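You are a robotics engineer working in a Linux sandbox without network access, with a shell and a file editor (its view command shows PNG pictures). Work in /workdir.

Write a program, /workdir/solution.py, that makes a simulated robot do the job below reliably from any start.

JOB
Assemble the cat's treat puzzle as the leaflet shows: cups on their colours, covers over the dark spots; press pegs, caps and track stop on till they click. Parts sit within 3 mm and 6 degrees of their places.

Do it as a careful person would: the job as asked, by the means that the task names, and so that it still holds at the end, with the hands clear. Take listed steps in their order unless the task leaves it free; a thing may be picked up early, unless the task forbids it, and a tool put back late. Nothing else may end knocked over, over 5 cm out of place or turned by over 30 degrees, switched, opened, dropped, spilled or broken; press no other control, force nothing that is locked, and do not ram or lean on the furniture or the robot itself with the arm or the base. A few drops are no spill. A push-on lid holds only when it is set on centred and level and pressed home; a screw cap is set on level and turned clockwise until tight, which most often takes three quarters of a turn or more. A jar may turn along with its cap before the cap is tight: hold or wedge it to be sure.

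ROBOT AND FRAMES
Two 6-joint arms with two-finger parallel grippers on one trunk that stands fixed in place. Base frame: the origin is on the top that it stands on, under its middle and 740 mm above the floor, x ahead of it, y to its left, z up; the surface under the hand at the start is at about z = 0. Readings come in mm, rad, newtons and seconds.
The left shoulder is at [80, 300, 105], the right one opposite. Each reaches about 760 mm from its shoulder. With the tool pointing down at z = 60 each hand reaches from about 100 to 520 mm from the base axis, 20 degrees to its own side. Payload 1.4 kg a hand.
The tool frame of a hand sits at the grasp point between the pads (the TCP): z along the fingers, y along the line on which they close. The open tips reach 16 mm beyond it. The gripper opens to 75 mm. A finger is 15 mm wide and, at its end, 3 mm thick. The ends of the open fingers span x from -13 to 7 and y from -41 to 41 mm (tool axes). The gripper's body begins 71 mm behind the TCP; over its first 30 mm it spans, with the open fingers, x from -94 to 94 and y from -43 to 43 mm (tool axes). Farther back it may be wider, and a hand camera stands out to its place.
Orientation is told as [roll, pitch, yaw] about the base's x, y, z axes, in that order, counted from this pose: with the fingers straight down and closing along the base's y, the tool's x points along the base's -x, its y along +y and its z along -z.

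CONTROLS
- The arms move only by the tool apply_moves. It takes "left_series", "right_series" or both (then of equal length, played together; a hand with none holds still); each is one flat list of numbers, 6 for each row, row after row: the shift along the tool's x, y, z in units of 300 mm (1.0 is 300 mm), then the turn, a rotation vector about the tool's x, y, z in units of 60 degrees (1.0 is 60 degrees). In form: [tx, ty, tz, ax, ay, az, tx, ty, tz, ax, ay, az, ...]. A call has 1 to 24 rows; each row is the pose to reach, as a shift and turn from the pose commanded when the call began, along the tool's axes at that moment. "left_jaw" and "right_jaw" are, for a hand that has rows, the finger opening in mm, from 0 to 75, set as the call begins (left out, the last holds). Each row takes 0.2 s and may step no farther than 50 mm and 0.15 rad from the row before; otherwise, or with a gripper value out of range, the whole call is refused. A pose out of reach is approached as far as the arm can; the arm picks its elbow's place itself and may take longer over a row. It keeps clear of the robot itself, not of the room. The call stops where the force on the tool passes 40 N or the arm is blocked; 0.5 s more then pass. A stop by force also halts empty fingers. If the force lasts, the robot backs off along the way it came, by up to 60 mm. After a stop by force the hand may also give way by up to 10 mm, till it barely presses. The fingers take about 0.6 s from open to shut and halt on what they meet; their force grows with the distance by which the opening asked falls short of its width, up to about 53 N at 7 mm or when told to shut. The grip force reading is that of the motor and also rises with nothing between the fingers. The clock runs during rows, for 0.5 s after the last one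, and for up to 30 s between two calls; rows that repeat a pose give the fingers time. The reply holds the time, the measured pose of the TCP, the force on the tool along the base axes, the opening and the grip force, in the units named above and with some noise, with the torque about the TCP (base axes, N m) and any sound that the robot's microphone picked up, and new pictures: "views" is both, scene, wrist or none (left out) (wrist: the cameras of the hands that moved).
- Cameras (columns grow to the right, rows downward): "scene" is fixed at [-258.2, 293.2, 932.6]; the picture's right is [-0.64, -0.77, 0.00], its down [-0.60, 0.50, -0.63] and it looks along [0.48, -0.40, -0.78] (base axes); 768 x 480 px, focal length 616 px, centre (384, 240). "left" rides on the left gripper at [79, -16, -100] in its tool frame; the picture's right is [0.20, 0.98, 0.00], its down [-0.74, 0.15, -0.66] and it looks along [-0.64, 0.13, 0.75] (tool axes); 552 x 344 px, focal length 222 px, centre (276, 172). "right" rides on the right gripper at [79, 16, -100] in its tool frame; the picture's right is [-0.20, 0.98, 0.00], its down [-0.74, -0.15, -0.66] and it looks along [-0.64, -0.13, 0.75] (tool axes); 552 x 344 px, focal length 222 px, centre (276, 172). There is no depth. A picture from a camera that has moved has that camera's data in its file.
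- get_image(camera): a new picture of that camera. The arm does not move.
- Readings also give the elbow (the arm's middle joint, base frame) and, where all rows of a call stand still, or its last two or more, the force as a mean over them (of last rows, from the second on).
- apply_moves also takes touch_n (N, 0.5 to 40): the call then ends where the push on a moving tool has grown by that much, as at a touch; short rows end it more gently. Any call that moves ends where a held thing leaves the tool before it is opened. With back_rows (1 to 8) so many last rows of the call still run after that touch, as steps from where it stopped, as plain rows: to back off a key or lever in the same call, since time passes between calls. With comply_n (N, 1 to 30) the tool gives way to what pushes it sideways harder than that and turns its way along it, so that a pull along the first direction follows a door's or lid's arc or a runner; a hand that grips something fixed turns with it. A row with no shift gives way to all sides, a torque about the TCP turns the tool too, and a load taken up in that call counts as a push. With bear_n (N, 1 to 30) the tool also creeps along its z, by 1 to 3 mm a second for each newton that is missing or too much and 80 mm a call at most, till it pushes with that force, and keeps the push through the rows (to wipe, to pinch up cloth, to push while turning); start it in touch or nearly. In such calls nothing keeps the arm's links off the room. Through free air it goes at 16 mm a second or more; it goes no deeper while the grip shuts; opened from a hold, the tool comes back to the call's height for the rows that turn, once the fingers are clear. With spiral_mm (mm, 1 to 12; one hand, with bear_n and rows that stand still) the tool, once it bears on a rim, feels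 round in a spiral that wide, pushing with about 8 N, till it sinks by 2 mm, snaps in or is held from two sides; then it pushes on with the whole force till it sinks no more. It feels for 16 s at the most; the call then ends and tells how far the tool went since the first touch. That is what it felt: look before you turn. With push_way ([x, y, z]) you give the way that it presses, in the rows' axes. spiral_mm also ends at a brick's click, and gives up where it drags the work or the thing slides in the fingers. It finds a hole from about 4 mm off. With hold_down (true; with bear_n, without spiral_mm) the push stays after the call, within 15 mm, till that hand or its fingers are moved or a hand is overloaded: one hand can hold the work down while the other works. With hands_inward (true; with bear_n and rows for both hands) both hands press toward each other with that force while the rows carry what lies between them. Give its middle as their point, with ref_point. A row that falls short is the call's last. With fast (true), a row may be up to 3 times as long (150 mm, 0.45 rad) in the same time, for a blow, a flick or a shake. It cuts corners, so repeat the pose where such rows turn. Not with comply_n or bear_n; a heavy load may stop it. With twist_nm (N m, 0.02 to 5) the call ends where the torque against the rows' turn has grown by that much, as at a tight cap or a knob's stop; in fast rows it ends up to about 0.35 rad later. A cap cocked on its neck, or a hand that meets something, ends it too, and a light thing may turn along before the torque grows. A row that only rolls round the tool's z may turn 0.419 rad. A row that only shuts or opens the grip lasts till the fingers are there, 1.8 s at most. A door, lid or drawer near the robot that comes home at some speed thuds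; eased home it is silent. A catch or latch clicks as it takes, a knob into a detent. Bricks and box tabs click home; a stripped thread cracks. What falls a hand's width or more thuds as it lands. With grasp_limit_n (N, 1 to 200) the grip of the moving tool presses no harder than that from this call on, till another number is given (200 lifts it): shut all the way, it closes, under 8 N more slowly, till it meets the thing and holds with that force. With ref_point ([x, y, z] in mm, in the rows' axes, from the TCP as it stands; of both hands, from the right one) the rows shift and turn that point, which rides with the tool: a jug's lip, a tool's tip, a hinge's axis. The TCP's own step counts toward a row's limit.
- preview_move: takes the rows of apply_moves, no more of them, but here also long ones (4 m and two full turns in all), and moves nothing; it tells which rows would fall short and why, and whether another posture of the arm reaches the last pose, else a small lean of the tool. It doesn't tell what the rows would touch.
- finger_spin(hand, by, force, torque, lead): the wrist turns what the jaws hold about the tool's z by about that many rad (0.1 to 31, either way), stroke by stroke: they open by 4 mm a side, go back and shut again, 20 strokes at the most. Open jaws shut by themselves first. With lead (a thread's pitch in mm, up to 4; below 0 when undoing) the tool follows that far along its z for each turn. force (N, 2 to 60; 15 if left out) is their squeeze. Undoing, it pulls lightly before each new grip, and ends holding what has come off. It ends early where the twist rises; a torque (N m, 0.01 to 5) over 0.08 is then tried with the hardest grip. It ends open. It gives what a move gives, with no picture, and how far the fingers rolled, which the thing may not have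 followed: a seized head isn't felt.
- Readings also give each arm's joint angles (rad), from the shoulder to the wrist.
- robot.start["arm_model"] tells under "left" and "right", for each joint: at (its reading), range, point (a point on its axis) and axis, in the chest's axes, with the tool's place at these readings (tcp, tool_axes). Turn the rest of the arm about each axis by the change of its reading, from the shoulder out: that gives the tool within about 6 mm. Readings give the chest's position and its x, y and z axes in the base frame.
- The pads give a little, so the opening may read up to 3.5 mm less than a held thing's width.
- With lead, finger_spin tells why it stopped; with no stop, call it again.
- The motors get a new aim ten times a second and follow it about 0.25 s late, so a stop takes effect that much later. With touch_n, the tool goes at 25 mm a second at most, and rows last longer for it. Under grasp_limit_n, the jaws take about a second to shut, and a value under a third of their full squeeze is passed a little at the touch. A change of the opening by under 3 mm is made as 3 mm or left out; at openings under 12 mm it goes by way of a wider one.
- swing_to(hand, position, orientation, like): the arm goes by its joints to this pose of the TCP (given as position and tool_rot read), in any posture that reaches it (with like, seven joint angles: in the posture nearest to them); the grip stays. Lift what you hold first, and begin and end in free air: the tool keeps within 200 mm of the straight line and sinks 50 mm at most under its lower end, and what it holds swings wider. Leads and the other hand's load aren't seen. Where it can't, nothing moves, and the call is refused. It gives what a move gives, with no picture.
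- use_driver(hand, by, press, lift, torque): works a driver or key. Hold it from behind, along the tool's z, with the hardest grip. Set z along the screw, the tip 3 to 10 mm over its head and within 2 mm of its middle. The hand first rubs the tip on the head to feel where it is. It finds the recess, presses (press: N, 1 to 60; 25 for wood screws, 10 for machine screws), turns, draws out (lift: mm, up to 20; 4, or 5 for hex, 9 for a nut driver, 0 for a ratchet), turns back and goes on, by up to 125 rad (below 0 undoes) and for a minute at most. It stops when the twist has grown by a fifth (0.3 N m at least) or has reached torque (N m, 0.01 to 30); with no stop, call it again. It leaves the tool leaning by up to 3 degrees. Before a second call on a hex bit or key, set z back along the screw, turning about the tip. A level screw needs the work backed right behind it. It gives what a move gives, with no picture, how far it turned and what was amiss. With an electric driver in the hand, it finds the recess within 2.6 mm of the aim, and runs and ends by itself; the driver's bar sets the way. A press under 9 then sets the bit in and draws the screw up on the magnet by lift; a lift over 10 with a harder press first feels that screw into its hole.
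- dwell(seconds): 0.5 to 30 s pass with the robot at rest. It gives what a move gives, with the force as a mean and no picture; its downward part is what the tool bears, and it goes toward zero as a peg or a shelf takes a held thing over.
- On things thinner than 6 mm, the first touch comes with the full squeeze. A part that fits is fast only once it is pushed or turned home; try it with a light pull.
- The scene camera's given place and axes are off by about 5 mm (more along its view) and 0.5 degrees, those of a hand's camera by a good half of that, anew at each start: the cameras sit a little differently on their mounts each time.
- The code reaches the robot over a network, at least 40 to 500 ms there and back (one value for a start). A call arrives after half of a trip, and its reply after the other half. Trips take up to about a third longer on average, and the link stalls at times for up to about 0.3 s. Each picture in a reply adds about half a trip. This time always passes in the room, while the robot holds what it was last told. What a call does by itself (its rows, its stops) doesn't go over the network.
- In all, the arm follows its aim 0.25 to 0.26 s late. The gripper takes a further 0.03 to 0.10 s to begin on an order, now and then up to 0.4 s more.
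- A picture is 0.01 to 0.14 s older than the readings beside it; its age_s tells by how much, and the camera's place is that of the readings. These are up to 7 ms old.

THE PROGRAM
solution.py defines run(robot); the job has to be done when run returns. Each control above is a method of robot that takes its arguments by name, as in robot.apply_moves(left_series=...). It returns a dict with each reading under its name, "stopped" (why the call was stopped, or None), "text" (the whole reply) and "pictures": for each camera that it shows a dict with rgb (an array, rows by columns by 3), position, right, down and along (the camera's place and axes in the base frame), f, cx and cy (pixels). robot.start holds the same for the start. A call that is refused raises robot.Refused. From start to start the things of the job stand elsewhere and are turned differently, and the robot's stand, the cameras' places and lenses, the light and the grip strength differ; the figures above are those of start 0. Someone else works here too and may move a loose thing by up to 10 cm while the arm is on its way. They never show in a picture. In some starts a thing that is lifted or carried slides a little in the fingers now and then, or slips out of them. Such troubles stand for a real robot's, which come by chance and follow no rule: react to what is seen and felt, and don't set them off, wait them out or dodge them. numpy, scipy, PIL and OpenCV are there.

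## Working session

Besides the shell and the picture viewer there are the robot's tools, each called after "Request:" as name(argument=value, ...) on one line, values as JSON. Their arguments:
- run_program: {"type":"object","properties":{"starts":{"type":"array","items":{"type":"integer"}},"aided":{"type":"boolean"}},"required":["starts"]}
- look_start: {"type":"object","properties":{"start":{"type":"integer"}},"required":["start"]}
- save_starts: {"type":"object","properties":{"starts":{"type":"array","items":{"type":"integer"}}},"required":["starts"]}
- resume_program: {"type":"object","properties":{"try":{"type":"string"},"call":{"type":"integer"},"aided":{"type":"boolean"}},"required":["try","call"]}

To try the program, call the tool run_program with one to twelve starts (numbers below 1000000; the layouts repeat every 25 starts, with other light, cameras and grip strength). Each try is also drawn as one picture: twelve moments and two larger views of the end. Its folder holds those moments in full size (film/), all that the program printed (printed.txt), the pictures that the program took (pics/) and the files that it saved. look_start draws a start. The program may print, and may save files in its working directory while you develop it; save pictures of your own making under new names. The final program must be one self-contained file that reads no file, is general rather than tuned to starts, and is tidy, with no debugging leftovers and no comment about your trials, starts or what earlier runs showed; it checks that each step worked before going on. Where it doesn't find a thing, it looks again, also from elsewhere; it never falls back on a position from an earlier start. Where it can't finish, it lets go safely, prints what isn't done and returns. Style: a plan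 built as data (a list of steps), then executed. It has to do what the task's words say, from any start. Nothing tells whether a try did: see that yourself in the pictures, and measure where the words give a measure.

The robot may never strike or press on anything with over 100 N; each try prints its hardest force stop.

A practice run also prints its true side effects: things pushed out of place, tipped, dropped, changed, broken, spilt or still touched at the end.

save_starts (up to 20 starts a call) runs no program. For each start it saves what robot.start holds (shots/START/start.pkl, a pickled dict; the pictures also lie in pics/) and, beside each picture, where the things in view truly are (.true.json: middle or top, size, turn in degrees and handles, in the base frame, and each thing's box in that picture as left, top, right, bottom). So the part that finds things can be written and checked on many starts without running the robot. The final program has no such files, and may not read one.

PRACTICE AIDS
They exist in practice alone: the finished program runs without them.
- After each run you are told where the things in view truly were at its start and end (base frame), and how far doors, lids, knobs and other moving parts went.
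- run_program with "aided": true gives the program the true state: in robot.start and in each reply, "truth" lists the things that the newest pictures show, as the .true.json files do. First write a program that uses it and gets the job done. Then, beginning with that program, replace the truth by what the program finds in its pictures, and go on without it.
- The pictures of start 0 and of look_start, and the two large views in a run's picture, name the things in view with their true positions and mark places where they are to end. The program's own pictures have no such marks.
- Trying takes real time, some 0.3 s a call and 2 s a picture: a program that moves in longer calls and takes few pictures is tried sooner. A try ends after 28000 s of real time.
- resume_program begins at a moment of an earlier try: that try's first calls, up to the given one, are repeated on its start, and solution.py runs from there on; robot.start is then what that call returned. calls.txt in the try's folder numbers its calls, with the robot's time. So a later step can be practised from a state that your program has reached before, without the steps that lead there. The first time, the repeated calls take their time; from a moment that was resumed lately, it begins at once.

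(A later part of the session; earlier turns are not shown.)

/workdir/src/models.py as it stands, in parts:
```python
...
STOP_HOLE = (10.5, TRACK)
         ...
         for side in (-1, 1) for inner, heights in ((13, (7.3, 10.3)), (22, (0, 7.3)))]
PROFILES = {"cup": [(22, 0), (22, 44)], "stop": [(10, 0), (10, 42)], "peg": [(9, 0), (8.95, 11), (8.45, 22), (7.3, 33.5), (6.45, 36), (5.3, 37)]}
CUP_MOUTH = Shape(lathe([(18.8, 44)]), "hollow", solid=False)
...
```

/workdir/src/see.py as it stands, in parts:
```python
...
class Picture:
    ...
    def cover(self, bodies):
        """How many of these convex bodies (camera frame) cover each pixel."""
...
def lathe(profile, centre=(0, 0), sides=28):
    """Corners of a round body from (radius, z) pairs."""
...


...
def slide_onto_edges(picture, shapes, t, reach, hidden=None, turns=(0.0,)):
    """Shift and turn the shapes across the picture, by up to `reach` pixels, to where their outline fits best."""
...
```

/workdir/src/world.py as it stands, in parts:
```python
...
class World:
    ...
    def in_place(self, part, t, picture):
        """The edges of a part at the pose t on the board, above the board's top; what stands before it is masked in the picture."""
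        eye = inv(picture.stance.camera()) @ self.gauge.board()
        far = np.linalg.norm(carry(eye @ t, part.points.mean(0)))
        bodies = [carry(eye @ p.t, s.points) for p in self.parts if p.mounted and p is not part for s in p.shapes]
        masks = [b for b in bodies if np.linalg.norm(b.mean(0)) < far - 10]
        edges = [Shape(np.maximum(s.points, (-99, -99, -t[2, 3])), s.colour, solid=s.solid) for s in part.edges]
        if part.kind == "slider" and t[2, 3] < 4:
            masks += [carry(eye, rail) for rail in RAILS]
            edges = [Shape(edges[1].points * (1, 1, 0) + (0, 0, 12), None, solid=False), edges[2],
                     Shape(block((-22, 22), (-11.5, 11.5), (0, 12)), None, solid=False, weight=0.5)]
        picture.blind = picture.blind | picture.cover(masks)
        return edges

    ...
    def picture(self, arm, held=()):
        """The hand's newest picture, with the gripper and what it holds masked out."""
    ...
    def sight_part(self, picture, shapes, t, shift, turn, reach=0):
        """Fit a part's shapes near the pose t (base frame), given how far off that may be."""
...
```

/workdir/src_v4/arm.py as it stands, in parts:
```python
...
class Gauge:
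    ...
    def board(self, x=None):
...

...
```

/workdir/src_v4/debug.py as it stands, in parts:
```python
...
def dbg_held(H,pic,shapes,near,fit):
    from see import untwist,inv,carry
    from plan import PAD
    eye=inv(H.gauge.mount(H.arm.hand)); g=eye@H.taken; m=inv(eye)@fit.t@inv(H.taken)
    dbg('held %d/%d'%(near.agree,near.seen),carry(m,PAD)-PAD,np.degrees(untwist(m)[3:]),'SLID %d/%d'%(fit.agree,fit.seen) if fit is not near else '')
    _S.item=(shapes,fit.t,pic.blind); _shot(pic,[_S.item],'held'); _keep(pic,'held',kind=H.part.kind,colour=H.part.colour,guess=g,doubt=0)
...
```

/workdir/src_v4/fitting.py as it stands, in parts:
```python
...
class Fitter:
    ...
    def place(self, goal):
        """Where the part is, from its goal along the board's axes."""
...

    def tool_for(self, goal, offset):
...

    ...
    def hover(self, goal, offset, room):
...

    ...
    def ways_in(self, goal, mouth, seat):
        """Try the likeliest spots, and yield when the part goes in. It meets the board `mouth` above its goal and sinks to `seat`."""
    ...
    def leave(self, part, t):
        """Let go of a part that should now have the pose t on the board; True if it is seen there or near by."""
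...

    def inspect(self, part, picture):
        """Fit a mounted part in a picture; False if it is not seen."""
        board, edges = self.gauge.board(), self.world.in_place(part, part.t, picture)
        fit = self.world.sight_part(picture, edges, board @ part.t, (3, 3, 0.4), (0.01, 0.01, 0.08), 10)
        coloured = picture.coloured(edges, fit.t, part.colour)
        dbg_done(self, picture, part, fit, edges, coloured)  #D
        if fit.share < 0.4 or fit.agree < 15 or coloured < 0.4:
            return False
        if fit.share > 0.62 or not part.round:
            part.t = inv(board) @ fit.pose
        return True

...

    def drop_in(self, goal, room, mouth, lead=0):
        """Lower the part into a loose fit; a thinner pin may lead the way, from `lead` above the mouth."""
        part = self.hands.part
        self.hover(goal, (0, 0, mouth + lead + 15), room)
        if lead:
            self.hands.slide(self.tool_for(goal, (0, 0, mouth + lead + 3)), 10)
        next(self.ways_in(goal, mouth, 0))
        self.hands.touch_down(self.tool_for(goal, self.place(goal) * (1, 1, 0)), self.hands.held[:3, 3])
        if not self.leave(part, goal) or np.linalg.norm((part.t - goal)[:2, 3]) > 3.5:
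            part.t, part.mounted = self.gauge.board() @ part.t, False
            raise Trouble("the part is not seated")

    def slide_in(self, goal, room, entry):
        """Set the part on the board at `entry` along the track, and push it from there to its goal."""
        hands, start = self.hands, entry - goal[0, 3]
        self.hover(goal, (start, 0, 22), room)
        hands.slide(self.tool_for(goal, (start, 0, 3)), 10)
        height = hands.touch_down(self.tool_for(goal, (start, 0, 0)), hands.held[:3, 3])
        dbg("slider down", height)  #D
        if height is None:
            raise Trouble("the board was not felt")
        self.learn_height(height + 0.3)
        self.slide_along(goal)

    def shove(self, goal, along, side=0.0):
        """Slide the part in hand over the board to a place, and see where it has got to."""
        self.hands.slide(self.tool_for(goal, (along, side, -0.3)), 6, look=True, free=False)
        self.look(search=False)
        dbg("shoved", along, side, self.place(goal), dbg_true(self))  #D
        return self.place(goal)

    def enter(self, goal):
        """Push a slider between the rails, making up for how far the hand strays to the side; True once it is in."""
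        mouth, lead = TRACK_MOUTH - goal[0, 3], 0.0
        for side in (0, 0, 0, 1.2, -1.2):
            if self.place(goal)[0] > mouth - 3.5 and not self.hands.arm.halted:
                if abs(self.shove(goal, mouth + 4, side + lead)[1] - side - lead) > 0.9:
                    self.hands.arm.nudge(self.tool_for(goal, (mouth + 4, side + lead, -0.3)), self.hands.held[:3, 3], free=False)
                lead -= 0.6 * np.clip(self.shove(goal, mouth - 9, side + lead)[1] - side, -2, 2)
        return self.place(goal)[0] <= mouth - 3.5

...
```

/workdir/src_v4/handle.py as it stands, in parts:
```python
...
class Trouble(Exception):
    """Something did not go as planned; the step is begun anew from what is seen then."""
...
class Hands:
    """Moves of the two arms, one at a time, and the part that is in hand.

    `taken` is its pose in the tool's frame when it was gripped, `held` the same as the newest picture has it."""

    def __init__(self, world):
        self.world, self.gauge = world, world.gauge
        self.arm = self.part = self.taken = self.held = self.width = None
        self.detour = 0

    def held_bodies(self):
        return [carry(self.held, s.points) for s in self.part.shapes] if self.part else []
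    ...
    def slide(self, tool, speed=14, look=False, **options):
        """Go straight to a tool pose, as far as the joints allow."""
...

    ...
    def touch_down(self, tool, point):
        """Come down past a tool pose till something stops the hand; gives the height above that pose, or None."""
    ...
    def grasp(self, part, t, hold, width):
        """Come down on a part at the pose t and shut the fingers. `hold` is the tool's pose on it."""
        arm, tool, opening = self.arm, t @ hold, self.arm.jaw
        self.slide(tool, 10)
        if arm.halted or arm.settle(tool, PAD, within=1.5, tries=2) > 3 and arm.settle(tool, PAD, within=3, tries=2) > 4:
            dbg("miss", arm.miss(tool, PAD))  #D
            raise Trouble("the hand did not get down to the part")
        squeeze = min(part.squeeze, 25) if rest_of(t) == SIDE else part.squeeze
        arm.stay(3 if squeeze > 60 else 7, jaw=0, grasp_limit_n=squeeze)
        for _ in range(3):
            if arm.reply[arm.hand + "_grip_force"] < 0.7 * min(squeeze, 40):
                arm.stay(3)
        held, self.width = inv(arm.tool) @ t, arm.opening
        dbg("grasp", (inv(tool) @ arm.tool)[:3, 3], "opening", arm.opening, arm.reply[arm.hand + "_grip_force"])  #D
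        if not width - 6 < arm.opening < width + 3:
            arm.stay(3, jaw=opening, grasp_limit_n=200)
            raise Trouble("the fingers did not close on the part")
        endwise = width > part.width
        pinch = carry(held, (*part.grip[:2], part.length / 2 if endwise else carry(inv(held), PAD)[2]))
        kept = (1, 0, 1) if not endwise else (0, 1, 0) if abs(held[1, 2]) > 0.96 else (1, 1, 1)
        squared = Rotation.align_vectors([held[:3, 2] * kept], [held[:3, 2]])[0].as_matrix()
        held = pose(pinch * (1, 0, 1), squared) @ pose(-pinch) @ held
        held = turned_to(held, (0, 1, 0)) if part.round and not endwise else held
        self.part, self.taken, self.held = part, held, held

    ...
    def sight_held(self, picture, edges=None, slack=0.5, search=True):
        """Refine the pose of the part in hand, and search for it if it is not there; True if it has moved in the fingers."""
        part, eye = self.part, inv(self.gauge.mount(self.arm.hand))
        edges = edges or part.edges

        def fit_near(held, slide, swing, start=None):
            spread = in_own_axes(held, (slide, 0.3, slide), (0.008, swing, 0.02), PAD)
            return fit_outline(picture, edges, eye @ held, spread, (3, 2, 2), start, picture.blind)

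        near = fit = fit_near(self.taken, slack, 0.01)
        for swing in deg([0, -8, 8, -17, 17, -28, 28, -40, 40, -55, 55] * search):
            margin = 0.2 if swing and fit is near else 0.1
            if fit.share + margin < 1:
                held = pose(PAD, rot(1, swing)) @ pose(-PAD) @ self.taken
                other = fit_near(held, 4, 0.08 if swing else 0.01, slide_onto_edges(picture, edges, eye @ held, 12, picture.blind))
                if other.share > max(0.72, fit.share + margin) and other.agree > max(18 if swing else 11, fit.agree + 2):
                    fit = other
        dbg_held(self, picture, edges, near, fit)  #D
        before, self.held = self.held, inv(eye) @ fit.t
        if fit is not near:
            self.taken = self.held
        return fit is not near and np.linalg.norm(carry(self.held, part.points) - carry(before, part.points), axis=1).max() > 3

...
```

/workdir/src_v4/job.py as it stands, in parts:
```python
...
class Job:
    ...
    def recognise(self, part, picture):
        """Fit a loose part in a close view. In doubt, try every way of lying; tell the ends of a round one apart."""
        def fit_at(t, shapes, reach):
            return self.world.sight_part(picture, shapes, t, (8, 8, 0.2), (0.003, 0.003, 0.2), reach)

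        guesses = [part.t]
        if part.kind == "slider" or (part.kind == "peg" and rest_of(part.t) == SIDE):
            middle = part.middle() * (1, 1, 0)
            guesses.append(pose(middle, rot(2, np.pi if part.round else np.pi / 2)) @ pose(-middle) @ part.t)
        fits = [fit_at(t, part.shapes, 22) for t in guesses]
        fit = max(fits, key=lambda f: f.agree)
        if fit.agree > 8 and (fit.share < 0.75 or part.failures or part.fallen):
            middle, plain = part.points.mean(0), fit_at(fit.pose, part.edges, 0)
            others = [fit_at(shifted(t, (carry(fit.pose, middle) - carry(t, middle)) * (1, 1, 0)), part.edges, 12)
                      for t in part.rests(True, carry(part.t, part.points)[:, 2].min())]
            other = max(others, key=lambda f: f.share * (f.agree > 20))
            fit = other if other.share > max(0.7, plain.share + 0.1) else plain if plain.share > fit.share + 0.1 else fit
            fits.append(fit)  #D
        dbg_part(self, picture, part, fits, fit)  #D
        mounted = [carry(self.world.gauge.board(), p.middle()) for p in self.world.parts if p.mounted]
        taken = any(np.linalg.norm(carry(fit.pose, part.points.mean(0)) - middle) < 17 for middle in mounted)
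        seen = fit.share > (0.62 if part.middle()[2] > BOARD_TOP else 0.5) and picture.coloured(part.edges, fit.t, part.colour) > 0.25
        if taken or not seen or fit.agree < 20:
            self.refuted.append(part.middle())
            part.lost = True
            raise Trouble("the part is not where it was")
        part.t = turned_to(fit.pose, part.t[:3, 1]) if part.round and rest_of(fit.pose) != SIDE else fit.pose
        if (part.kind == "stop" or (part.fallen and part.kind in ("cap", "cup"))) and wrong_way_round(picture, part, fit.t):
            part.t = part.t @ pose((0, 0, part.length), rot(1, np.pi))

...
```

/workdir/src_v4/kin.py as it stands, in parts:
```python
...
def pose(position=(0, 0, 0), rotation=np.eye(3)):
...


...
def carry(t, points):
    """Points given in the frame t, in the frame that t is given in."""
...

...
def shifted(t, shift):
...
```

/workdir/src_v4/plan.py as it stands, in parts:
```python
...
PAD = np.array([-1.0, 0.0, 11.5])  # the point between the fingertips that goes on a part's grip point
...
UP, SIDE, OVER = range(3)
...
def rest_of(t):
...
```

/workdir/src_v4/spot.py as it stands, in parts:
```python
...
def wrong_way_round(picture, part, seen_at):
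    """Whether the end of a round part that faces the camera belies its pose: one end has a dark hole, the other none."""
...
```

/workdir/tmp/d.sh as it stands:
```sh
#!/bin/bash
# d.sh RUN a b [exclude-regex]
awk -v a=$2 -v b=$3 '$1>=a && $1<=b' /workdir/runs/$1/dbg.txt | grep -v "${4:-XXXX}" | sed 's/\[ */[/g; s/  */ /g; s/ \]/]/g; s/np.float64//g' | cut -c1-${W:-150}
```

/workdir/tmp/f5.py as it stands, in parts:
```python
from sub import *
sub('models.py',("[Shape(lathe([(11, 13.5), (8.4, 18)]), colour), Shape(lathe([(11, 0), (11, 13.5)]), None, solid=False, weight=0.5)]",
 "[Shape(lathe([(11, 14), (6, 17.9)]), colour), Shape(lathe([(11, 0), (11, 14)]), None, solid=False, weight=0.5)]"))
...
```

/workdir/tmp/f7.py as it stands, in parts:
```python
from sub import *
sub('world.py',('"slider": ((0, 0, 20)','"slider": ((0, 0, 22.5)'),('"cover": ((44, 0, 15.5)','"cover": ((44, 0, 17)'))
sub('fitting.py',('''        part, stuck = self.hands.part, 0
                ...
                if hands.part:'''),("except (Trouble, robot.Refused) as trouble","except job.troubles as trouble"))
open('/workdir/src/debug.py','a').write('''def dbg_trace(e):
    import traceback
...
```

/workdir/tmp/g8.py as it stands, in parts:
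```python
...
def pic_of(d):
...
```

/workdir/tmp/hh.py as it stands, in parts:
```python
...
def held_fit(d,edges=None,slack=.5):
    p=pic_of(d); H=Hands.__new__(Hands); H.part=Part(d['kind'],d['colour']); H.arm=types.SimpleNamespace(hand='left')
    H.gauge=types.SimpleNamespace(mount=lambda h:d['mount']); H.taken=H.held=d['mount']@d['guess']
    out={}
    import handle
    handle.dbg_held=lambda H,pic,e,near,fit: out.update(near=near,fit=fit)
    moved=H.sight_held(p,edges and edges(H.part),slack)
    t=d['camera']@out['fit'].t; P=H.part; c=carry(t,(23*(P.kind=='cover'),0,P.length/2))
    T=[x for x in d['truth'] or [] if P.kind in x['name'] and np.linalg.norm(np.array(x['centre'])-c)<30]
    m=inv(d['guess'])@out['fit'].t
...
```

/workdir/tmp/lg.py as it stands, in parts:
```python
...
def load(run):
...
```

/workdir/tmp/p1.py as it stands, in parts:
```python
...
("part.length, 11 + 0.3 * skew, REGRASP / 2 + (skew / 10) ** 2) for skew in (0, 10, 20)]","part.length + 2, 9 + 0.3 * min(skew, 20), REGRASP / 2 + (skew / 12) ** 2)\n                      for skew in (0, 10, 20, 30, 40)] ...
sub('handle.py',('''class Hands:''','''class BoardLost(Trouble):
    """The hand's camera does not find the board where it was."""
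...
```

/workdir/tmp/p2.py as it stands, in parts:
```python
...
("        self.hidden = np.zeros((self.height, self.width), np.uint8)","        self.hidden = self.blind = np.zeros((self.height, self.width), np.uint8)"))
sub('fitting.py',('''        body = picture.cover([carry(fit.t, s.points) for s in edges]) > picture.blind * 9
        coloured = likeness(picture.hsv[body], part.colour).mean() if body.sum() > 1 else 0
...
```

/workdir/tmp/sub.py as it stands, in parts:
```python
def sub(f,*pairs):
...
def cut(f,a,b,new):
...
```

```bash
cd /workdir/tmp; cat > e1.py <<'EOF'
from sub import *
sub('models.py',
('''PROFILES = {"cup": [(22, 0), (22, 44)], "stop": [(10, 0), (10, 42)], "peg": [''','''PROFILES = {"cup": [(21.5, 0), (22, 0.5), (22, 43.5), (21.5, 44)], "stop": [(9.3, 0), (10, 0.7), (10, 41.3), (9.3, 42)],
            "peg": ['''))
sub('world.py',
('''        if part.kind == "slider" and t[2, 3] < 4:
''','''        if part.kind == "stop":
            masks.append(carry(eye, lathe([(12.5, 0)], STOP_HOLE)))
        if part.kind == "slider" and t[2, 3] < 4:
'''))
sub('job.py',
('fits = [fit_at(t, part.shapes, 22) for t in guesses]','fits = [fit_at(t, part.shapes + part.marks, reach) for t in guesses for reach in (22, 6)]'),
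('''if (part.kind == "stop" or (part.fallen and part.kind in ("cap", "cup"))) and wrong_way_round(picture, part, fit.t):''',
'''upset = part.kind in ("cap", "cup") and (part.fallen or rest_of(part.t) != UP)
        if (part.kind == "stop" or upset) and wrong_way_round(picture, part, fit.t):'''))
sub('handle.py',
('''    `taken` is its pose in the tool's frame when it was gripped, `held` the same as the newest picture has it."""''',
'''    Its pose in the tool's frame is `taken` as it was picked up, `slid` after its last slip, `held` as the newest picture has it."""'''),
('self.arm = self.part = self.taken = self.held = self.width = None','self.arm = self.part = self.taken = self.slid = self.held = self.width = None'),
('self.part, self.taken, self.held = part, held, held','self.part, self.taken, self.slid, self.held = part, held, None, held'),
('''        self.taken = self.held

    def sight''','''        self.taken, self.slid = self.held, None

    def sight'''),
('''        near = fit = fit_near(self.taken, slack, 0.01)
''','''        known = near = fit = fit_near(self.taken, slack, 0.01)
        if self.slid is not None:
            known = fit = max(near, fit_near(self.slid, slack, 0.01), key=lambda f: f.share + 0.07 * (f is near))
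'''),
('margin = 0.2 if swing and fit is near else 0.1','margin = 0.2 if swing and fit is known else 0.1'),
('''        if fit is not near:
            self.taken = self.held
        return fit is not near and np.linalg''','''        if fit is not known:
            self.slid = self.held
        return np.linalg'''),
)
sub('fitting.py',
('''        fit = self.world.sight_part(picture, edges, board @ part.t, (3, 3, 0.4), (0.01, 0.01, 0.08), 10)
''','''        rise, tilt = (3, 0.15) if part.marks else (0.4, 0.01)
        fit = self.world.sight_part(picture, edges, board @ part.t, (3, 3, rise), (tilt, tilt, 0.08), 10)
'''),
('''        if fit.share > 0.62 or not part.round:
            part.t = inv(board) @ fit.pose
''','''        part.t = inv(board) @ fit.pose
'''))
cut('fitting.py','    def drop_in','    def slide_in','''    def drop_in(self, goal, room, mouth, lead=0):
        """Lower the part into a loose fit; a thinner pin may lead the way, from `lead` above the mouth. If it cocks, take it again."""
        hands, part = self.hands, self.hands.part
        self.hover(goal, (0, 0, mouth + lead + 15), room)
        if lead:
            hands.slide(self.tool_for(goal, (0, 0, mouth + lead + 3)), 10)
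        next(self.ways_in(goal, mouth, 0))
        hands.touch_down(self.tool_for(goal, self.place(goal) * (1, 1, 0)), hands.held[:3, 3])
        tool, grip = hands.arm.tool, carry(hands.arm.tool @ hands.held, part.grip)
        if not self.leave(part, goal) or np.linalg.norm((part.t - goal) @ (0, 0, part.length, 1)) > 3.7:
            part.t, part.mounted = self.gauge.board() @ part.t, False
            hands.grasp(part, part.t, inv(part.t) @ shifted(tool, carry(part.t, part.grip) - grip), part.width)
            raise Trouble("the part is not seated")

''')
EOF
python e1.py; grep -n "def sight_held" -A26 ../src/handle.py
```

```text
139:    def sight_held(self, picture, edges=None, slack=0.5, search=True):
140-        """Refine the pose of the part in hand, and search for it if it is not there; True if it has moved in the fingers."""
141-        part, eye = self.part, inv(self.gauge.mount(self.arm.hand))
142-        edges = edges or part.edges
143-
144-        def fit_near(held, slide, swing, start=None):
145-            spread = in_own_axes(held, (slide, 0.3, slide), (0.008, swing, 0.02), PAD)
146-            return fit_outline(picture, edges, eye @ held, spread, (3, 2, 2), start, picture.blind)
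147-
148-        known = near = fit = fit_near(self.taken, slack, 0.01)
149-        if self.slid is not None:
150-            known = fit = max(near, fit_near(self.slid, slack, 0.01), key=lambda f: f.share + 0.07 * (f is near))
151-        for swing in deg([0, -8, 8, -17, 17, -28, 28, -40, 40, -55, 55] * search):
152-            margin = 0.2 if swing and fit is known else 0.1
153-            if fit.share + margin < 1:
154-                held = pose(PAD, rot(1, swing)) @ pose(-PAD) @ self.taken
155-                other = fit_near(held, 4, 0.08 if swing else 0.01, slide_onto_edges(picture, edges, eye @ held, 12, picture.blind))
156-                if other.share > max(0.72, fit.share + margin) and other.agree > max(18 if swing else 11, fit.agree + 2):
157-                    fit = other
158-        dbg_held(self, picture, edges, near, fit)  #D
159-        before, self.held = self.held, inv(eye) @ fit.t
160-        if fit is not known:
161-            self.slid = self.held
162-        return np.linalg.norm(carry(self.held, part.points) - carry(before, part.points), axis=1).max() > 3
163-
164-    def release(self, clear=13):
165-        """Let go of the part where it is, and rise."""
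```

```bash
cd /workdir/tmp; cat > e1.py <<'EOF'
from sub import *
sub('handle.py',
("`slid` after its last slip","`sits` after its last slip"),
('self.taken = self.slid = self.held','self.taken = self.sits = self.held'),
('self.part, self.taken, self.slid, self.held = part, held, None, held','self.part, self.taken, self.sits, self.held = part, held, held, held'),
('self.taken, self.slid = self.held, None','self.taken = self.sits = self.held'))
cut('handle.py','        known = near = fit','    def release','''        sat, before = self.sits, self.held
        near = fit_near(sat, slack, 0.01)
        if search and sat is not self.taken and (first := fit_near(self.taken, slack, 0.01)).share > near.share - 0.05:
            near, self.sits = first, self.taken
        fit = near
        for swing in deg([0, -8, 8, -17, 17, -28, 28, -40, 40, -55, 55] * search):
            margin = 0.2 if swing and fit is near else 0.1
            if fit.share + margin < 1:
                held = pose(PAD, rot(1, swing)) @ pose(-PAD) @ self.sits
                other = fit_near(held, 4, 0.08 if swing else 0.01, slide_onto_edges(picture, edges, eye @ held, 12, picture.blind))
                if other.share > max(0.72, fit.share + margin) and other.agree > max(18 if swing else 11, fit.agree + 2):
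                    fit = other
        dbg_held(self, picture, edges, near, fit)  #D
        self.held = inv(eye) @ fit.t
        if fit is not near:
            self.sits = self.held
        return self.sits is not sat and np.linalg.norm(carry(self.held, part.points) - carry(before, part.points), axis=1).max() > 3

''')
sub('debug.py',("g=eye@H.taken; m=inv(eye)@fit.t@inv(H.taken)","g=eye@H.sits; m=inv(eye)@fit.t@inv(H.sits)"))
EOF
python e1.py; sed -i 's/H.taken=H.held=/H.taken=H.sits=H.held=/' hh.py; cat > c12.py <<'EOF'
from hh import *
# stop over its hole, from the pose of the first look
for run in sorted(glob.glob('/workdir/runs/02[67]_*')):
  first=None; out=[]
  for f in sorted(glob.glob(run+'/k/*_held.pkl')):
    d=pickle.load(open(f,'rb'))
    if d['kind']!='stop': continue
    t=d['camera']@d['guess']; b=carry(inv(d['board']),t[:3,3])
    if np.linalg.norm(b[:2]-STOP_HOLE)>20 or b[2]>40: first=d['guess']; fresh=True; continue
    if b[2]<0 or first is None: continue
    d['guess']=first; p=pic_of(d); eye=inv(d['camera'])@d['board']
    d['gripper']=np.packbits((p.blind|p.cover([carry(eye,lathe([(12.5,0)],STOP_HOLE))]))>0)
    r=held_fit(d); out.append('%d/%d'%(r['near'].agree,r['near'].seen)+('>%d/%d sw%.0f'%(r['fit'].agree,r['fit'].seen,r['swing']) if r['fit'] is not r['near'] else ''))
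  print(run[-11:],' '.join(out))
EOF
python c12.py; W=150 ./d.sh 027_start30 40 135 "^[0-9]* \(board\|held\)" | head -70
```

```text
026_start14 14/17>17/18 sw0 12/12
026_start20 14/17 11/12
026_start23 15/16 11/11
026_start24 18/18 13/14
026_start26 17/17 11/11 13/13
026_start27 18/20 11/11
027_start28 22/22 12/14
027_start29 14/16 9/11 17/19 16/18 8/13
027_start30 19/19 12/12
027_start31 14/18>18/18 sw0 7/10 10/12
027_start32 20/20 10/12 22/22 19/19 11/13 13/14 11/11 10/11 16/16 15/18 20/23 17/28 20/25 15/21 9/9 17/25 16/21 15/18 11/12 11/11 22/22 19/19 9/12 11/12
027_start33 20/21 14/14
42 miss [-1.1 1.9 -4.7 0. -0. -0.]
42 TROUBLE the hand did not get down to the part
44 take right cost 9.9 lean 15 roll 0 open 32 [174.6 -318.8 20.5] 0
45 part ['76/84', '46/83', '76/84'] [0.1 1.3 -0.1] axis -1 ('true', array([1.7, -3.5, -0.1]), -2.0, 0)
48 grasp [-0.2 -0.3 -0.3] opening 16.1 57.0
52 slider down -1.9
53 shoved 149.7 0.0 [151.4 0. 0.5] true [151.5 -0.4 1.] t0 y0
54 shoved 136.7 0.0 [138.6 -0.3 0.3] true [138.5 -0.2 1.] t0 y-1
55 shoved 126.6 0.0 [127.5 0.4 -0.1] true [127.5 1. 1.] t0 y-1
56 shoved 115.5 0.0 [116.4 0.1 -0.3] true [116.5 0.2 0.] t0 y-1
57 shoved 91.4 0.0 [92.3 -0.4 0.2] true [91.5 -0.4 1.] t0 y-1
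58 shoved 67.3 0.0 [69.5 -0.5 0.2] true [69.5 0. 1.] t0 y-1
59 shoved 44.5 0.0 [45.8 -0.6 0.2] true [45.5 0.4 1.] t0 y-1
60 shoved 20.8 0.0 [21.5 -0.3 0.2] true [21.5 0.8 1.] t0 y-1
61 shoved -0.4 0.0 [0.8 -0.5 0.3] true [0.5 0.2 1.] t0 y-1
63 DONE 78/86 c0.95 [0.8 -0.4 -0.] true [0.5 0.2 0.] t0 y-1
63 ===== slider 2 clock 229 cpu 49
63 take left cost 1.7 lean 0 roll 0 open 32 [165.8 -75.3 20.5] 0
66 part ['78/84', '52/95'] [-0.5 -1.7 -0.4] axis 144 ('true', array([0.3, -5.1, -0.4]), 144.0, 0)
69 grasp [0.1 0.1 0.4] opening 16.2 57.1
73 slider down -0.8
74 shoved 105.1 0.0 [106.4 -0.6 -0.1] true [105.9 -0.4 0.] t0 y-1
75 shoved 92.1 0.0 [92.9 0.2 -0.2] true [92.9 -0.2 0.] t0 y0
76 shoved 80.9 0.0 [81.4 -0.4 -0.1] true [80.9 0. 0.] t0 y-1
77 shoved 69.4 0.0 [69.2 -0. -0.3] true [68.9 0.2 0.] t0 y-1
78 shoved 44.2 0.0 [45.3 0.1 -0.1] true [44.9 0.7 0.] t0 y0
79 shoved 20.3 0.0 [21. -0.3 -0.1] true [20.9 0.1 0.] t0 y0
80 shoved -0.4 0.0 [-0.1 -0.4 -0.1] true [-0.1 0.4 0.] t0 y-1
82 DONE 93/108 c0.92 [-0.6 -1.3 0.] true [-0.1 0.4 0.] t0 y-1
82 ===== slider 3 clock 276 cpu 54
82 take right cost 2.2 lean 0 roll 0 open 32 [138.6 -412.1 20.4] 0
85 part ['80/95', '52/94'] [2.4 -0.6 -0.1] axis 126 ('true', array([3. , -4.7, -0.3]), -54.0, 0)
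89 grasp [-1.2 -1.4 -0.8] opening 16.1 57.2
93 slider down -1.2
94 shoved 60.5 0.0 [61.4 -0.5 0.5] true [61.3 -0.4 1.] t1 y-1
95 shoved 47.5 0.0 [55.5 -0.2 0.9] true [55.3 -0.3 2.] t1 y-1
96 shoved 60.5 0.1 [58.6 0.8 -0.8] true [58.3 0.6 0.] t0 y0
97 shoved 47.5 0.1 [56. 0.1 1.6] true [56.3 0.7 3.] t1 y-1
98 shoved 60.5 0.1 [59.3 1.1 -0.7] true [59.3 1.6 0.] t0 y0
100 shoved 47.5 0.1 [55.7 0.9 1.2] true [55.3 0.7 2.] t2 y-1
101 shoved 60.5 0.7 [59.5 1.8 -0.7] true [59.3 1.6 0.] t0 y-1
103 shoved 47.5 0.7 [55.2 0.7 0.6] true [55.3 0.7 2.] t1 y-1
104 shoved 60.5 -1.3 [59.2 -0.1 -0.6] true [59.3 -0.4 0.] t0 y0
106 shoved 47.5 -1.3 [56.1 -3.3 0.9] true [56.2 -3.3 2.] t1 y-1
107 TROUBLE the slider does not go between the rails
112 down at -1.1
114 take left cost 1.5 lean 0 roll 0 open 32 [140.4 -67.2 20.5] 0
117 part ['89/98', '41/75', '89/98'] [-0.6 -1. -0.3] axis 90 ('true', array([0.7, -4.3, -0.3]), -91.0, 0)
119 grasp [0.4 0.6 1.4] opening 16.2 57.3
123 slider down -0.6
124 shoved 60.5 0.0 [61.8 -0.2 -0.5] true [61.3 -0.4 0.] t1 y0
125 shoved 47.5 0.0 [49. -0.1 -0.5] true [48.3 -0.2 0.] t0 y0
126 shoved 37.0 0.0 [38. 0. -0.7] true [37.3 0. 0.] t0 y0
127 shoved 26.0 0.0 [25.9 0. -0.4] true [25.3 0.2 0.] t0 y0
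128 shoved 0.9 0.0 [2.1 -0.5 -0.6] true [1.3 -0.4 0.] t0 y0
129 shoved -0.7 0.0 [-0.2 -0.2 -0.6] true [-0.7 -0.3 0.] t0 y-1
131 DONE 82/93 c0.92 [-0. -0.5 -0.1] true [-0.7 -0.3 0.] t0 y-1
131 ===== track stop clock 385 cpu 68
131 take right cost 20.8 lean -45 roll 0 open 34 [303.2 -536.7 10.] 1
134 part ['49/54'] [4.2 -1.3 1.4] axis 160 ('true', array([5.3, -6.1, 1.4]), -20.0, 90)
134 end 42 ratio 0.10
134 take right cost 33.3 lean 0 roll 0 open 34 [307.3 -538.1 11.4] 1
135 part ['66/68'] [-1.6 2.1 -0.4] axis -20 ('true', array([3.8, -4. , 0.9]), -20.0, 90)
```

```bash
cd /workdir/tmp; W=190 ./d.sh 027_start30 36 42 "^[0-9]* \(board\|held\)" | tail -6;  grep -n TROUBLE ../runs/027_start3[13]/dbg.txt; n=$(grep "did not close" ../runs/027_start31/dbg.txt | head -1 | cut -d' ' -f1); W=170 ./d.sh 027_start31 $((n-8)) $((n+8)) "^[0-9]* \(board\|held\)"; n=$(grep "still off" ../runs/027_start33/dbg.txt | head -1 | cut -d' ' -f1); W=170 ./d.sh 027_start33 $((n-22)) $((n+12)) "^[0-9]* \(board\|held\)"
```

```text
36 stock red(230,263)4.8 yel(182,35)9.5 gre(274,362)2.6 blu(325,227)6.7 tea(166,-75)5.8 tea(173,-318)4.1 tea(139,-412)1.6 pur(443,223)8.3 pur(586,207)5.0 ora(205,-164)6.9 ora(316,-263)5.7 or
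36 ===== slider 1 clock 141 cpu 39
36 take right cost 8.5 lean 15 roll 0 open 32 [173.5 -317.8 20.5] 0
37 part ['77/80', '32/83'] [1.1 -1. -0.1] axis -0 ('true', array([1.6, -4.8, -0.]), -2.0, 0)
42 miss [-1.1 1.9 -4.7 0. -0. -0.]
42 TROUBLE the hand did not get down to the part
../runs/027_start31/dbg.txt:93:84 TROUBLE the fingers did not close on the part
../runs/027_start33/dbg.txt:103:86 TROUBLE the part is still off its place
../runs/027_start33/dbg.txt:152:127 TROUBLE the part is not where it was
../runs/027_start33/dbg.txt:571:607 TROUBLE the part is not where it was
../runs/027_start33/dbg.txt:605:649 TROUBLE no such part was found
77 DONE 65/95 c0.96 [-1.1 -2. 0.] true [-1. 0. 0.] t0 y0
77 ===== slider 3 clock 243 cpu 50
77 take right cost 18.5 lean -45 roll 0 open 32 [524.4 -647. 20.3] 0
78 part ['98/106', '61/122'] [2.1 2.4 -0.2] axis -0 ('true', array([1.5, 0.4, -0.4]), 180.0, 0)
83 grasp [2. -0.3 1.7] opening 21.6 55.0
84 TROUBLE the fingers did not close on the part
86 take right cost 18.5 lean -45 roll 0 open 32 [526.5 -644.6 20.1] 0
87 part ['101/104', '74/113', '101/104'] [-2.2 -3.7 0.2] axis -1 ('true', array([-0.7, -3.2, -0.2]), 180.0, 0)
91 grasp [-1. -0.2 -1.5] opening 16.8 54.6
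66 slider down -1.2
67 shoved 105.1 0.0 [105.5 -1.3 0.8] true [106.1 -0.6 1.] t0 y0
69 shoved 92.1 0.0 [101.6 2.1 0.1] true [101.1 2.3 1.] t2 y0
70 shoved 105.1 -1.2 [105.5 -0.9 0.3] true [106.1 -0.6 1.] t0 y1
71 shoved 92.1 -1.2 [94.8 -0.2 0.2] true [95.1 0.2 1.] t1 y1
72 shoved 82.8 0.0 [84.6 -0.5 0.1] true [85.1 0. 1.] t1 y1
73 shoved 72.6 0.0 [75. 0. 0.1] true [75.1 -0.1 1.] t1 y0
74 shoved 50.0 0.0 [51.7 -0.1 0.1] true [52.1 -0.5 1.] t0 y1
75 shoved 26.7 0.0 [29.4 0.2 0.] true [29.1 0. 1.] t1 y1
76 shoved 4.4 0.0 [5.3 0.5 -0.6] true [6.1 -0.4 0.] t0 y1
77 shoved -0.6 0.0 [1.1 -0.6 -0.4] true [1.1 -0.4 0.] t0 y1
78 shoved -1.0 0.0 [-0.7 0.3 0.2] true [-0.9 -0.5 1.] t0 y1
80 DONE 92/113 c0.98 [-2. 0.2 -0.] true [-0.9 0.5 0.] t0 y1
81 DONE 103/123 c0.98 [-1.8 0.6 0.] true [-0.9 0.5 0.] t0 y1
83 grasp [-0.2 0. -0.4] opening 16.2 51.0
84 shoved 0.0 0.0 [0.6 0.3 -0.5] true [3.1 -0.4 0.] t0 y1
86 DONE 110/134 c0.91 [2.7 0.2 -0.] true [3.1 -0.4 0.] t0 y1
86 TROUBLE the part is still off its place
90 DONE 108/123 c0.87 [2.5 0.9 -0.1] true [3.1 -0.4 0.] t0 y1
92 grasp [1.3 0.4 -0.3] opening 16.3 51.3
93 shoved 0.0 0.0 [-0.7 0.1 0.] true [0.1 -0.5 0.] t0 y2
95 DONE 88/111 c0.86 [-0.9 1.1 0.] true [0.1 -0.5 0.] t0 y2
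95 ===== slider 3 clock 282 cpu 54
95 take right cost 17.5 lean -30 roll 0 open 32 [534.7 -31.9 20.2] 0
98 part ['90/94', '67/125'] [0.5 -0.3 -0.6] axis -176 ('true', array([3.3, -1.2, -0.8]), 3.0, 0)
```

```bash
cd /workdir/tmp; cat > e1.py <<'EOF'
from sub import *
sub('fitting.py',
('''    def shove(self, goal, along, side=0.0):
        """Slide the part in hand over the board to a place, and see where it has got to."""
        self.hands.slide(self.tool_for(goal, (along, side, -0.3)), 6''','''    def shove(self, goal, along, side=0.0, low=0.3):
        """Slide the part in hand over the board to a place, aiming `low` under its top, and see where it has got to."""
        self.hands.slide(self.tool_for(goal, (along, side, -low)), 6'''),
('''making up for how far the hand strays to the side; True''','''making up for how the hand strays aside and upward; True'''),
('''        for side in (0, 0, 0, 1.2, -1.2):
''','''        for side, low in ((0, 0.8), (0, 1.8), (0, 3), (1.2, 3), (-1.2, 3)):
'''),
('self.shove(goal, mouth - 9, side + lead)[1]','self.shove(goal, mouth - 9, side + lead, low)[1]'))
EOF
python e1.py; cd ..; cat dev_stub.py; cat build.py; python build.py tmp/built.py; python -m pyflakes tmp/built.py 2>&1 | head; cd tmp; python hh.py 027 peg | tail -5
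```

```text
import sys; sys.path.insert(0,'/workdir/src')
import debug, job
run=job.run
"build.py [out]: concatenate src into one file"
import re,sys,ast
names='kin see models arm find world spot room plan handle survey fitting job'.split()
body=[]
for n in names:
    for l in open(f'/workdir/src/{n}.py').read().split('\n'):
        if l.endswith('#D') or re.match(r'(from \w[\w.]* import|import )',l): continue
        body.append(l)
    body.append('')
head=open('/workdir/src/head.txt').read()
text=head+'\n'.join(body)
text=re.sub(r'\n+# -{20,}','\n\n\n# '+'-'*64,text); text=re.sub(r'\n{4,}','\n\n\n',text).rstrip()+'\n'
tree=ast.parse(text); assert 'dbg' not in text
defs=[n.name for n in ast.walk(tree) if isinstance(n,(ast.FunctionDef,ast.ClassDef))]+[t.id for n in tree.body if isinstance(n,ast.Assign) for t in n.targets if isinstance(t,ast.Name)]
print('unused:',[d for d in defs if len(re.findall(r'\b%s\b'%d,text))<2],'lines',text.count('\n'),'longest',max(map(len,text.split('\n'))))
open(sys.argv[1] if len(sys.argv)>1 else '/workdir/solution.py','w').write(text)
unused: ['run'] lines 2251 longest 173
python3.13: No module named pyflakes
027_start32/k/0510 12/28 SLID 25/25 sw0  tilt 92 [] None
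027_start32/k/0562 13/36 SLID 33/33 sw0 moved tilt 94 [] None
027_start32/k/0643 19/23 SLID 22/23 sw0  tilt 0 true 0 [-0.4  0.9 -0.8]
027_start32/k/0663 15/36 SLID 34/34 sw0  tilt 94 [] None
314 [0.74, 0.94, 1.0, 1.0]
```

Request:
run_program(starts=[34,35,36,37,38,50], aided=true)

```text
start 34: the program ran to its end; ended at 1332 s after 615 calls; force stops 0; side effects: none; picture: runs/028_start34/film.png
truly, at the start (base frame, mm): puzzle board middle [285.0, -73.0, 23.0], turned -90.0 degrees; red treat cup middle [111.0, 43.0, 22.0], turned -115.0 degrees; yellow treat cup middle [166.0, 335.0, 22.0], turned 130.0 degrees; green treat cup middle [145.0, 171.0, 22.0], turned 122.0 degrees; blue treat cup middle [420.0, 281.0, 22.0], turned 150.0 degrees; teal slider middle [430.0, -30.0, 16.0], turned -168.0 degrees; teal slider middle [492.0, -534.0, 16.0], turned -111.0 degrees; teal slider middle [330.0, -506.0, 16.0], turned 20.0 degrees; swivel cover middle [316.0, 344.0, 13.0], turned -80.0 degrees; swivel cover middle [310.0, 188.0, 13.0], turned -26.0 degrees; track stop middle [275.0, -400.0, 10.0], turned -96.0 degrees; pivot cap middle [384.0, 397.0, 9.0], turned -75.0 degrees; pivot cap middle [460.0, 202.0, 9.0], turned 52.0 degrees; orange peg middle [190.0, -467.0, 8.0], turned 167.0 degrees; orange peg middle [326.0, -332.0, 8.0], turned -12.0 degrees; orange peg middle [336.0, -639.0, 8.0], turned 123.0 degrees
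truly, at the end (base frame, mm): puzzle board middle [285.0, -73.0, 23.0], turned -90.0 degrees; red treat cup middle [349.0, 73.0, 38.0], turned 154.0 degrees; yellow treat cup middle [349.0, 12.0, 38.0], turned 144.0 degrees; green treat cup middle [349.0, -47.0, 38.0], turned -180.0 degrees; blue treat cup middle [350.0, -107.0, 38.0], turned 60.0 degrees; teal slider middle [222.0, 10.0, 46.0], turned 90.0 degrees; teal slider middle [221.0, -34.0, 46.0], turned -91.0 degrees; teal slider middle [222.0, 55.0, 46.0], turned -90.0 degrees; swivel cover middle [285.0, -46.0, 43.0], turned -90.0 degrees; swivel cover middle [285.0, 54.0, 43.0], turned -90.0 degrees; track stop middle [221.0, -83.0, 37.0], turned -51.0 degrees; pivot cap middle [285.0, -23.0, 48.0], turned -45.0 degrees; pivot cap middle [286.0, 77.0, 48.0], turned -39.0 degrees; orange peg middle [296.0, -159.0, 49.0], turned -32.0 degrees; orange peg middle [317.0, -195.0, 49.0], turned 109.0 degrees; orange peg middle [296.0, -232.0, 49.0], turned -72.0 degrees
red cup: the part is not where it was
the puzzle is assembled

start 35: the program ran to its end; ended at 1415 s after 682 calls; force stops 1, the hardest at 40 N; side effects: none; picture: runs/028_start35/film.png
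truly, at the start (base frame, mm): puzzle board middle [325.0, -200.0, 23.0], turned -90.0 degrees; red treat cup middle [256.0, 116.0, 22.0], turned 91.0 degrees; yellow treat cup middle [435.0, 49.0, 22.0], turned 65.0 degrees; green treat cup middle [64.0, 132.0, 22.0], turned 136.0 degrees; blue treat cup middle [168.0, -72.0, 22.0], turned 15.0 degrees; teal slider middle [144.0, -246.0, 16.0], turned -142.0 degrees; teal slider middle [469.0, -284.0, 16.0], turned -107.0 degrees; teal slider middle [110.0, -620.0, 16.0], turned -36.0 degrees; swivel cover middle [326.0, 309.0, 13.0], turned -81.0 degrees; swivel cover middle [537.0, 188.0, 13.0], turned -11.0 degrees; track stop middle [318.0, -475.0, 10.0], turned 115.0 degrees; pivot cap middle [500.0, 99.0, 9.0], turned -123.0 degrees; pivot cap middle [351.0, 127.0, 9.0], turned 163.0 degrees; orange peg middle [409.0, -486.0, 8.0], turned -52.0 degrees; orange peg middle [288.0, -616.0, 8.0], turned -133.0 degrees; orange peg middle [149.0, -517.0, 8.0], turned -134.0 degrees
truly, at the end (base frame, mm): puzzle board middle [325.0, -200.0, 23.0], turned -90.0 degrees; red treat cup middle [389.0, -53.0, 38.0], turned 60.0 degrees; yellow treat cup middle [389.0, -113.0, 38.0], turned 65.0 degrees; green treat cup middle [389.0, -173.0, 38.0], turned 60.0 degrees; blue treat cup middle [388.0, -234.0, 38.0], turned 60.0 degrees; teal slider middle [261.0, -117.0, 46.0], turned -91.0 degrees; teal slider middle [261.0, -73.0, 46.0], turned -90.0 degrees; teal slider middle [261.0, -161.0, 46.0], turned 89.0 degrees; swivel cover middle [325.0, -173.0, 43.0], turned -90.0 degrees; swivel cover middle [325.0, -73.0, 43.0], turned -90.0 degrees; track stop middle [261.0, -210.0, 37.0], turned 81.0 degrees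; pivot cap middle [325.0, -150.0, 48.0], turned 28.0 degrees; pivot cap middle [325.0, -50.0, 48.0], turned -3.0 degrees; orange peg middle [315.0, -322.0, 49.0], turned 62.0 degrees; orange peg middle [399.0, -322.0, 49.0], turned -125.0 degrees; orange peg middle [336.0, -285.0, 49.0], turned -100.0 degrees
blue cup: the part has shifted in the fingers
the puzzle is assembled

start 36: the program ran to its end; ended at 1405 s after 683 calls; force stops 2, the hardest at 40 N; side effects: none; picture: runs/028_start36/film.png
truly, at the start (base frame, mm): puzzle board middle [325.0, 200.0, 23.0], turned -90.0 degrees; red treat cup middle [231.0, 720.0, 22.0], turned 20.0 degrees; yellow treat cup middle [449.0, 454.0, 22.0], turned 130.0 degrees; green treat cup middle [143.0, 187.0, 22.0], turned 111.0 degrees; blue treat cup middle [343.0, 512.0, 22.0], turned 75.0 degrees; teal slider middle [517.0, -26.0, 16.0], turned -20.0 degrees; teal slider middle [270.0, -264.0, 16.0], turned -76.0 degrees; teal slider middle [131.0, -109.0, 16.0], turned -8.0 degrees; swivel cover middle [101.0, 580.0, 13.0], turned 76.0 degrees; swivel cover middle [180.0, 424.0, 13.0], turned -17.0 degrees; track stop middle [354.0, -60.0, 10.0], turned 115.0 degrees; pivot cap middle [191.0, 347.0, 9.0], turned -87.0 degrees; pivot cap middle [378.0, 579.0, 9.0], turned -136.0 degrees; orange peg middle [111.0, 39.0, 8.0], turned 87.0 degrees; orange peg middle [136.0, 122.0, 8.0], turned 90.0 degrees; orange peg middle [228.0, -26.0, 8.0], turned -119.0 degrees
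truly, at the end (base frame, mm): puzzle board middle [325.0, 200.0, 23.0], turned -90.0 degrees; red treat cup middle [389.0, 346.0, 38.0], turned 111.0 degrees; yellow treat cup middle [389.0, 286.0, 38.0], turned -65.0 degrees; green treat cup middle [389.0, 226.0, 38.0], turned 23.0 degrees; blue treat cup middle [389.0, 167.0, 38.0], turned -16.0 degrees; teal slider middle [261.0, 328.0, 46.0], turned 90.0 degrees; teal slider middle [261.0, 238.0, 46.0], turned 90.0 degrees; teal slider middle [261.0, 284.0, 46.0], turned -90.0 degrees; swivel cover middle [325.0, 227.0, 43.0], turned -91.0 degrees; swivel cover middle [324.0, 327.0, 43.0], turned -90.0 degrees; track stop middle [261.0, 189.0, 37.0], turned -116.0 degrees; pivot cap middle [325.0, 350.0, 48.0], turned 93.0 degrees; pivot cap middle [325.0, 250.0, 48.0], turned 59.0 degrees; orange peg middle [315.0, 78.0, 49.0], turned 87.0 degrees; orange peg middle [336.0, 114.0, 49.0], turned 171.0 degrees; orange peg middle [378.0, 42.0, 49.0], turned 147.0 degrees
the puzzle is assembled

start 37: the program ran to its end; ended at 1508 s after 648 calls; force stops 0; side effects: none; picture: runs/028_start37/film.png
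truly, at the start (base frame, mm): puzzle board middle [337.0, -207.0, 23.0], turned 88.0 degrees; red treat cup middle [388.0, 201.0, 22.0], turned -36.0 degrees; yellow treat cup middle [416.0, 57.0, 22.0], turned 118.0 degrees; green treat cup middle [511.0, 233.0, 22.0], turned -177.0 degrees; blue treat cup middle [165.0, -181.0, 22.0], turned 62.0 degrees; teal slider middle [271.0, -542.0, 16.0], turned -33.0 degrees; teal slider middle [85.0, -435.0, 16.0], turned -49.0 degrees; teal slider middle [164.0, -535.0, 16.0], turned 114.0 degrees; swivel cover middle [325.0, 274.0, 13.0], turned 169.0 degrees; swivel cover middle [57.0, -118.0, 13.0], turned -65.0 degrees; track stop middle [506.0, -444.0, 10.0], turned 0.0 degrees; pivot cap middle [130.0, 168.0, 9.0], turned 112.0 degrees; pivot cap middle [503.0, -60.0, 9.0], turned -170.0 degrees; orange peg middle [159.0, -340.0, 8.0], turned 98.0 degrees; orange peg middle [523.0, -384.0, 8.0], turned -82.0 degrees; orange peg middle [157.0, -663.0, 8.0], turned -127.0 degrees
truly, at the end (base frame, mm): puzzle board middle [337.0, -207.0, 23.0], turned 88.0 degrees; red treat cup middle [267.0, -351.0, 38.0], turned -68.0 degrees; yellow treat cup middle [268.0, -291.0, 38.0], turned 160.0 degrees; green treat cup middle [272.0, -230.0, 38.0], turned 152.0 degrees; blue treat cup middle [275.0, -171.0, 38.0], turned 143.0 degrees; teal slider middle [396.0, -338.0, 46.0], turned 88.0 degrees; teal slider middle [399.0, -248.0, 46.0], turned 88.0 degrees; teal slider middle [396.0, -293.0, 46.0], turned -92.0 degrees; swivel cover middle [336.0, -233.0, 43.0], turned 88.0 degrees; swivel cover middle [331.0, -334.0, 43.0], turned 88.0 degrees; track stop middle [401.0, -199.0, 37.0], turned 84.0 degrees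; pivot cap middle [335.0, -257.0, 48.0], turned -160.0 degrees; pivot cap middle [330.0, -357.0, 48.0], turned 7.0 degrees; orange peg middle [291.0, -46.0, 49.0], turned -95.0 degrees; orange peg middle [268.0, -82.0, 49.0], turned -55.0 degrees; orange peg middle [330.0, -121.0, 49.0], turned 109.0 degrees
the puzzle is assembled

start 38: the program ran to its end; ended at 1404 s after 618 calls; force stops 0; side effects: none; picture: runs/028_start38/film.png
truly, at the start (base frame, mm): puzzle board middle [286.0, -167.0, 23.0], turned -89.0 degrees; red treat cup middle [371.0, 55.0, 22.0], turned 93.0 degrees; yellow treat cup middle [361.0, 156.0, 22.0], turned -63.0 degrees; green treat cup middle [110.0, 50.0, 22.0], turned -139.0 degrees; blue treat cup middle [144.0, 232.0, 22.0], turned 74.0 degrees; teal slider middle [455.0, -595.0, 16.0], turned -164.0 degrees; teal slider middle [325.0, -466.0, 16.0], turned 170.0 degrees; teal slider middle [194.0, -504.0, 16.0], turned -99.0 degrees; swivel cover middle [517.0, 298.0, 13.0], turned 56.0 degrees; swivel cover middle [465.0, 202.0, 13.0], turned 41.0 degrees; track stop middle [427.0, -243.0, 10.0], turned -117.0 degrees; pivot cap middle [145.0, -57.0, 9.0], turned 108.0 degrees; pivot cap middle [275.0, 162.0, 9.0], turned 7.0 degrees; orange peg middle [137.0, -219.0, 8.0], turned -155.0 degrees; orange peg middle [152.0, -586.0, 8.0], turned -158.0 degrees; orange peg middle [464.0, -444.0, 8.0], turned 3.0 degrees
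truly, at the end (base frame, mm): puzzle board middle [286.0, -167.0, 23.0], turned -89.0 degrees; red treat cup middle [348.0, -20.0, 38.0], turned -134.0 degrees; yellow treat cup middle [350.0, -82.0, 38.0], turned -139.0 degrees; green treat cup middle [349.0, -140.0, 38.0], turned 146.0 degrees; blue treat cup middle [350.0, -200.0, 38.0], turned 0.0 degrees; teal slider middle [222.0, -129.0, 46.0], turned -90.0 degrees; teal slider middle [221.0, -40.0, 46.0], turned -89.0 degrees; teal slider middle [222.0, -85.0, 46.0], turned 92.0 degrees; swivel cover middle [286.0, -141.0, 43.0], turned -89.0 degrees; swivel cover middle [285.0, -40.0, 43.0], turned -89.0 degrees; track stop middle [222.0, -179.0, 37.0], turned -51.0 degrees; pivot cap middle [284.0, -17.0, 48.0], turned -74.0 degrees; pivot cap middle [285.0, -117.0, 48.0], turned -83.0 degrees; orange peg middle [277.0, -290.0, 49.0], turned 90.0 degrees; orange peg middle [340.0, -253.0, 49.0], turned -177.0 degrees; orange peg middle [362.0, -288.0, 49.0], turned 46.0 degrees
peg 1: the table is not where it should be
peg 1: the table is not where it should be
the puzzle is assembled

start 50: the program ran to its end; ended at 1434 s after 637 calls; force stops 1, the hardest at 40 N; side effects: none; picture: runs/028_start50/film.png
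truly, at the start (base frame, mm): puzzle board middle [325.0, -200.0, 23.0], turned -90.0 degrees; red treat cup middle [58.0, 75.0, 22.0], turned 88.0 degrees; yellow treat cup middle [503.0, 11.0, 22.0], turned -72.0 degrees; green treat cup middle [233.0, 141.0, 22.0], turned 90.0 degrees; blue treat cup middle [144.0, -18.0, 22.0], turned 26.0 degrees; teal slider middle [238.0, -711.0, 16.0], turned 152.0 degrees; teal slider middle [170.0, -337.0, 16.0], turned 128.0 degrees; teal slider middle [63.0, -487.0, 16.0], turned 159.0 degrees; swivel cover middle [443.0, 115.0, 13.0], turned -150.0 degrees; swivel cover middle [328.0, 57.0, 13.0], turned -36.0 degrees; track stop middle [172.0, -427.0, 10.0], turned -31.0 degrees; pivot cap middle [413.0, 192.0, 9.0], turned -30.0 degrees; pivot cap middle [286.0, 191.0, 9.0], turned -172.0 degrees; orange peg middle [485.0, -554.0, 8.0], turned 124.0 degrees; orange peg middle [506.0, -664.0, 8.0], turned -130.0 degrees; orange peg middle [477.0, -392.0, 8.0], turned 68.0 degrees
truly, at the end (base frame, mm): puzzle board middle [325.0, -200.0, 23.0], turned -90.0 degrees; red treat cup middle [389.0, -53.0, 38.0], turned -5.0 degrees; yellow treat cup middle [390.0, -114.0, 38.0], turned -149.0 degrees; green treat cup middle [390.0, -173.0, 38.0], turned 48.0 degrees; blue treat cup middle [389.0, -233.0, 38.0], turned -63.0 degrees; teal slider middle [261.0, -160.0, 46.0], turned -91.0 degrees; teal slider middle [261.0, -72.0, 46.0], turned -90.0 degrees; teal slider middle [260.0, -117.0, 46.0], turned 89.0 degrees; swivel cover middle [324.0, -173.0, 43.0], turned -90.0 degrees; swivel cover middle [324.0, -72.0, 43.0], turned -90.0 degrees; track stop middle [261.0, -210.0, 37.0], turned 109.0 degrees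; pivot cap middle [325.0, -150.0, 48.0], turned -17.0 degrees; pivot cap middle [325.0, -50.0, 48.0], turned -111.0 degrees; orange peg middle [378.0, -286.0, 49.0], turned 60.0 degrees; orange peg middle [336.0, -358.0, 49.0], turned 65.0 degrees; orange peg middle [378.0, -358.0, 49.0], turned 99.0 degrees
the puzzle is assembled
```

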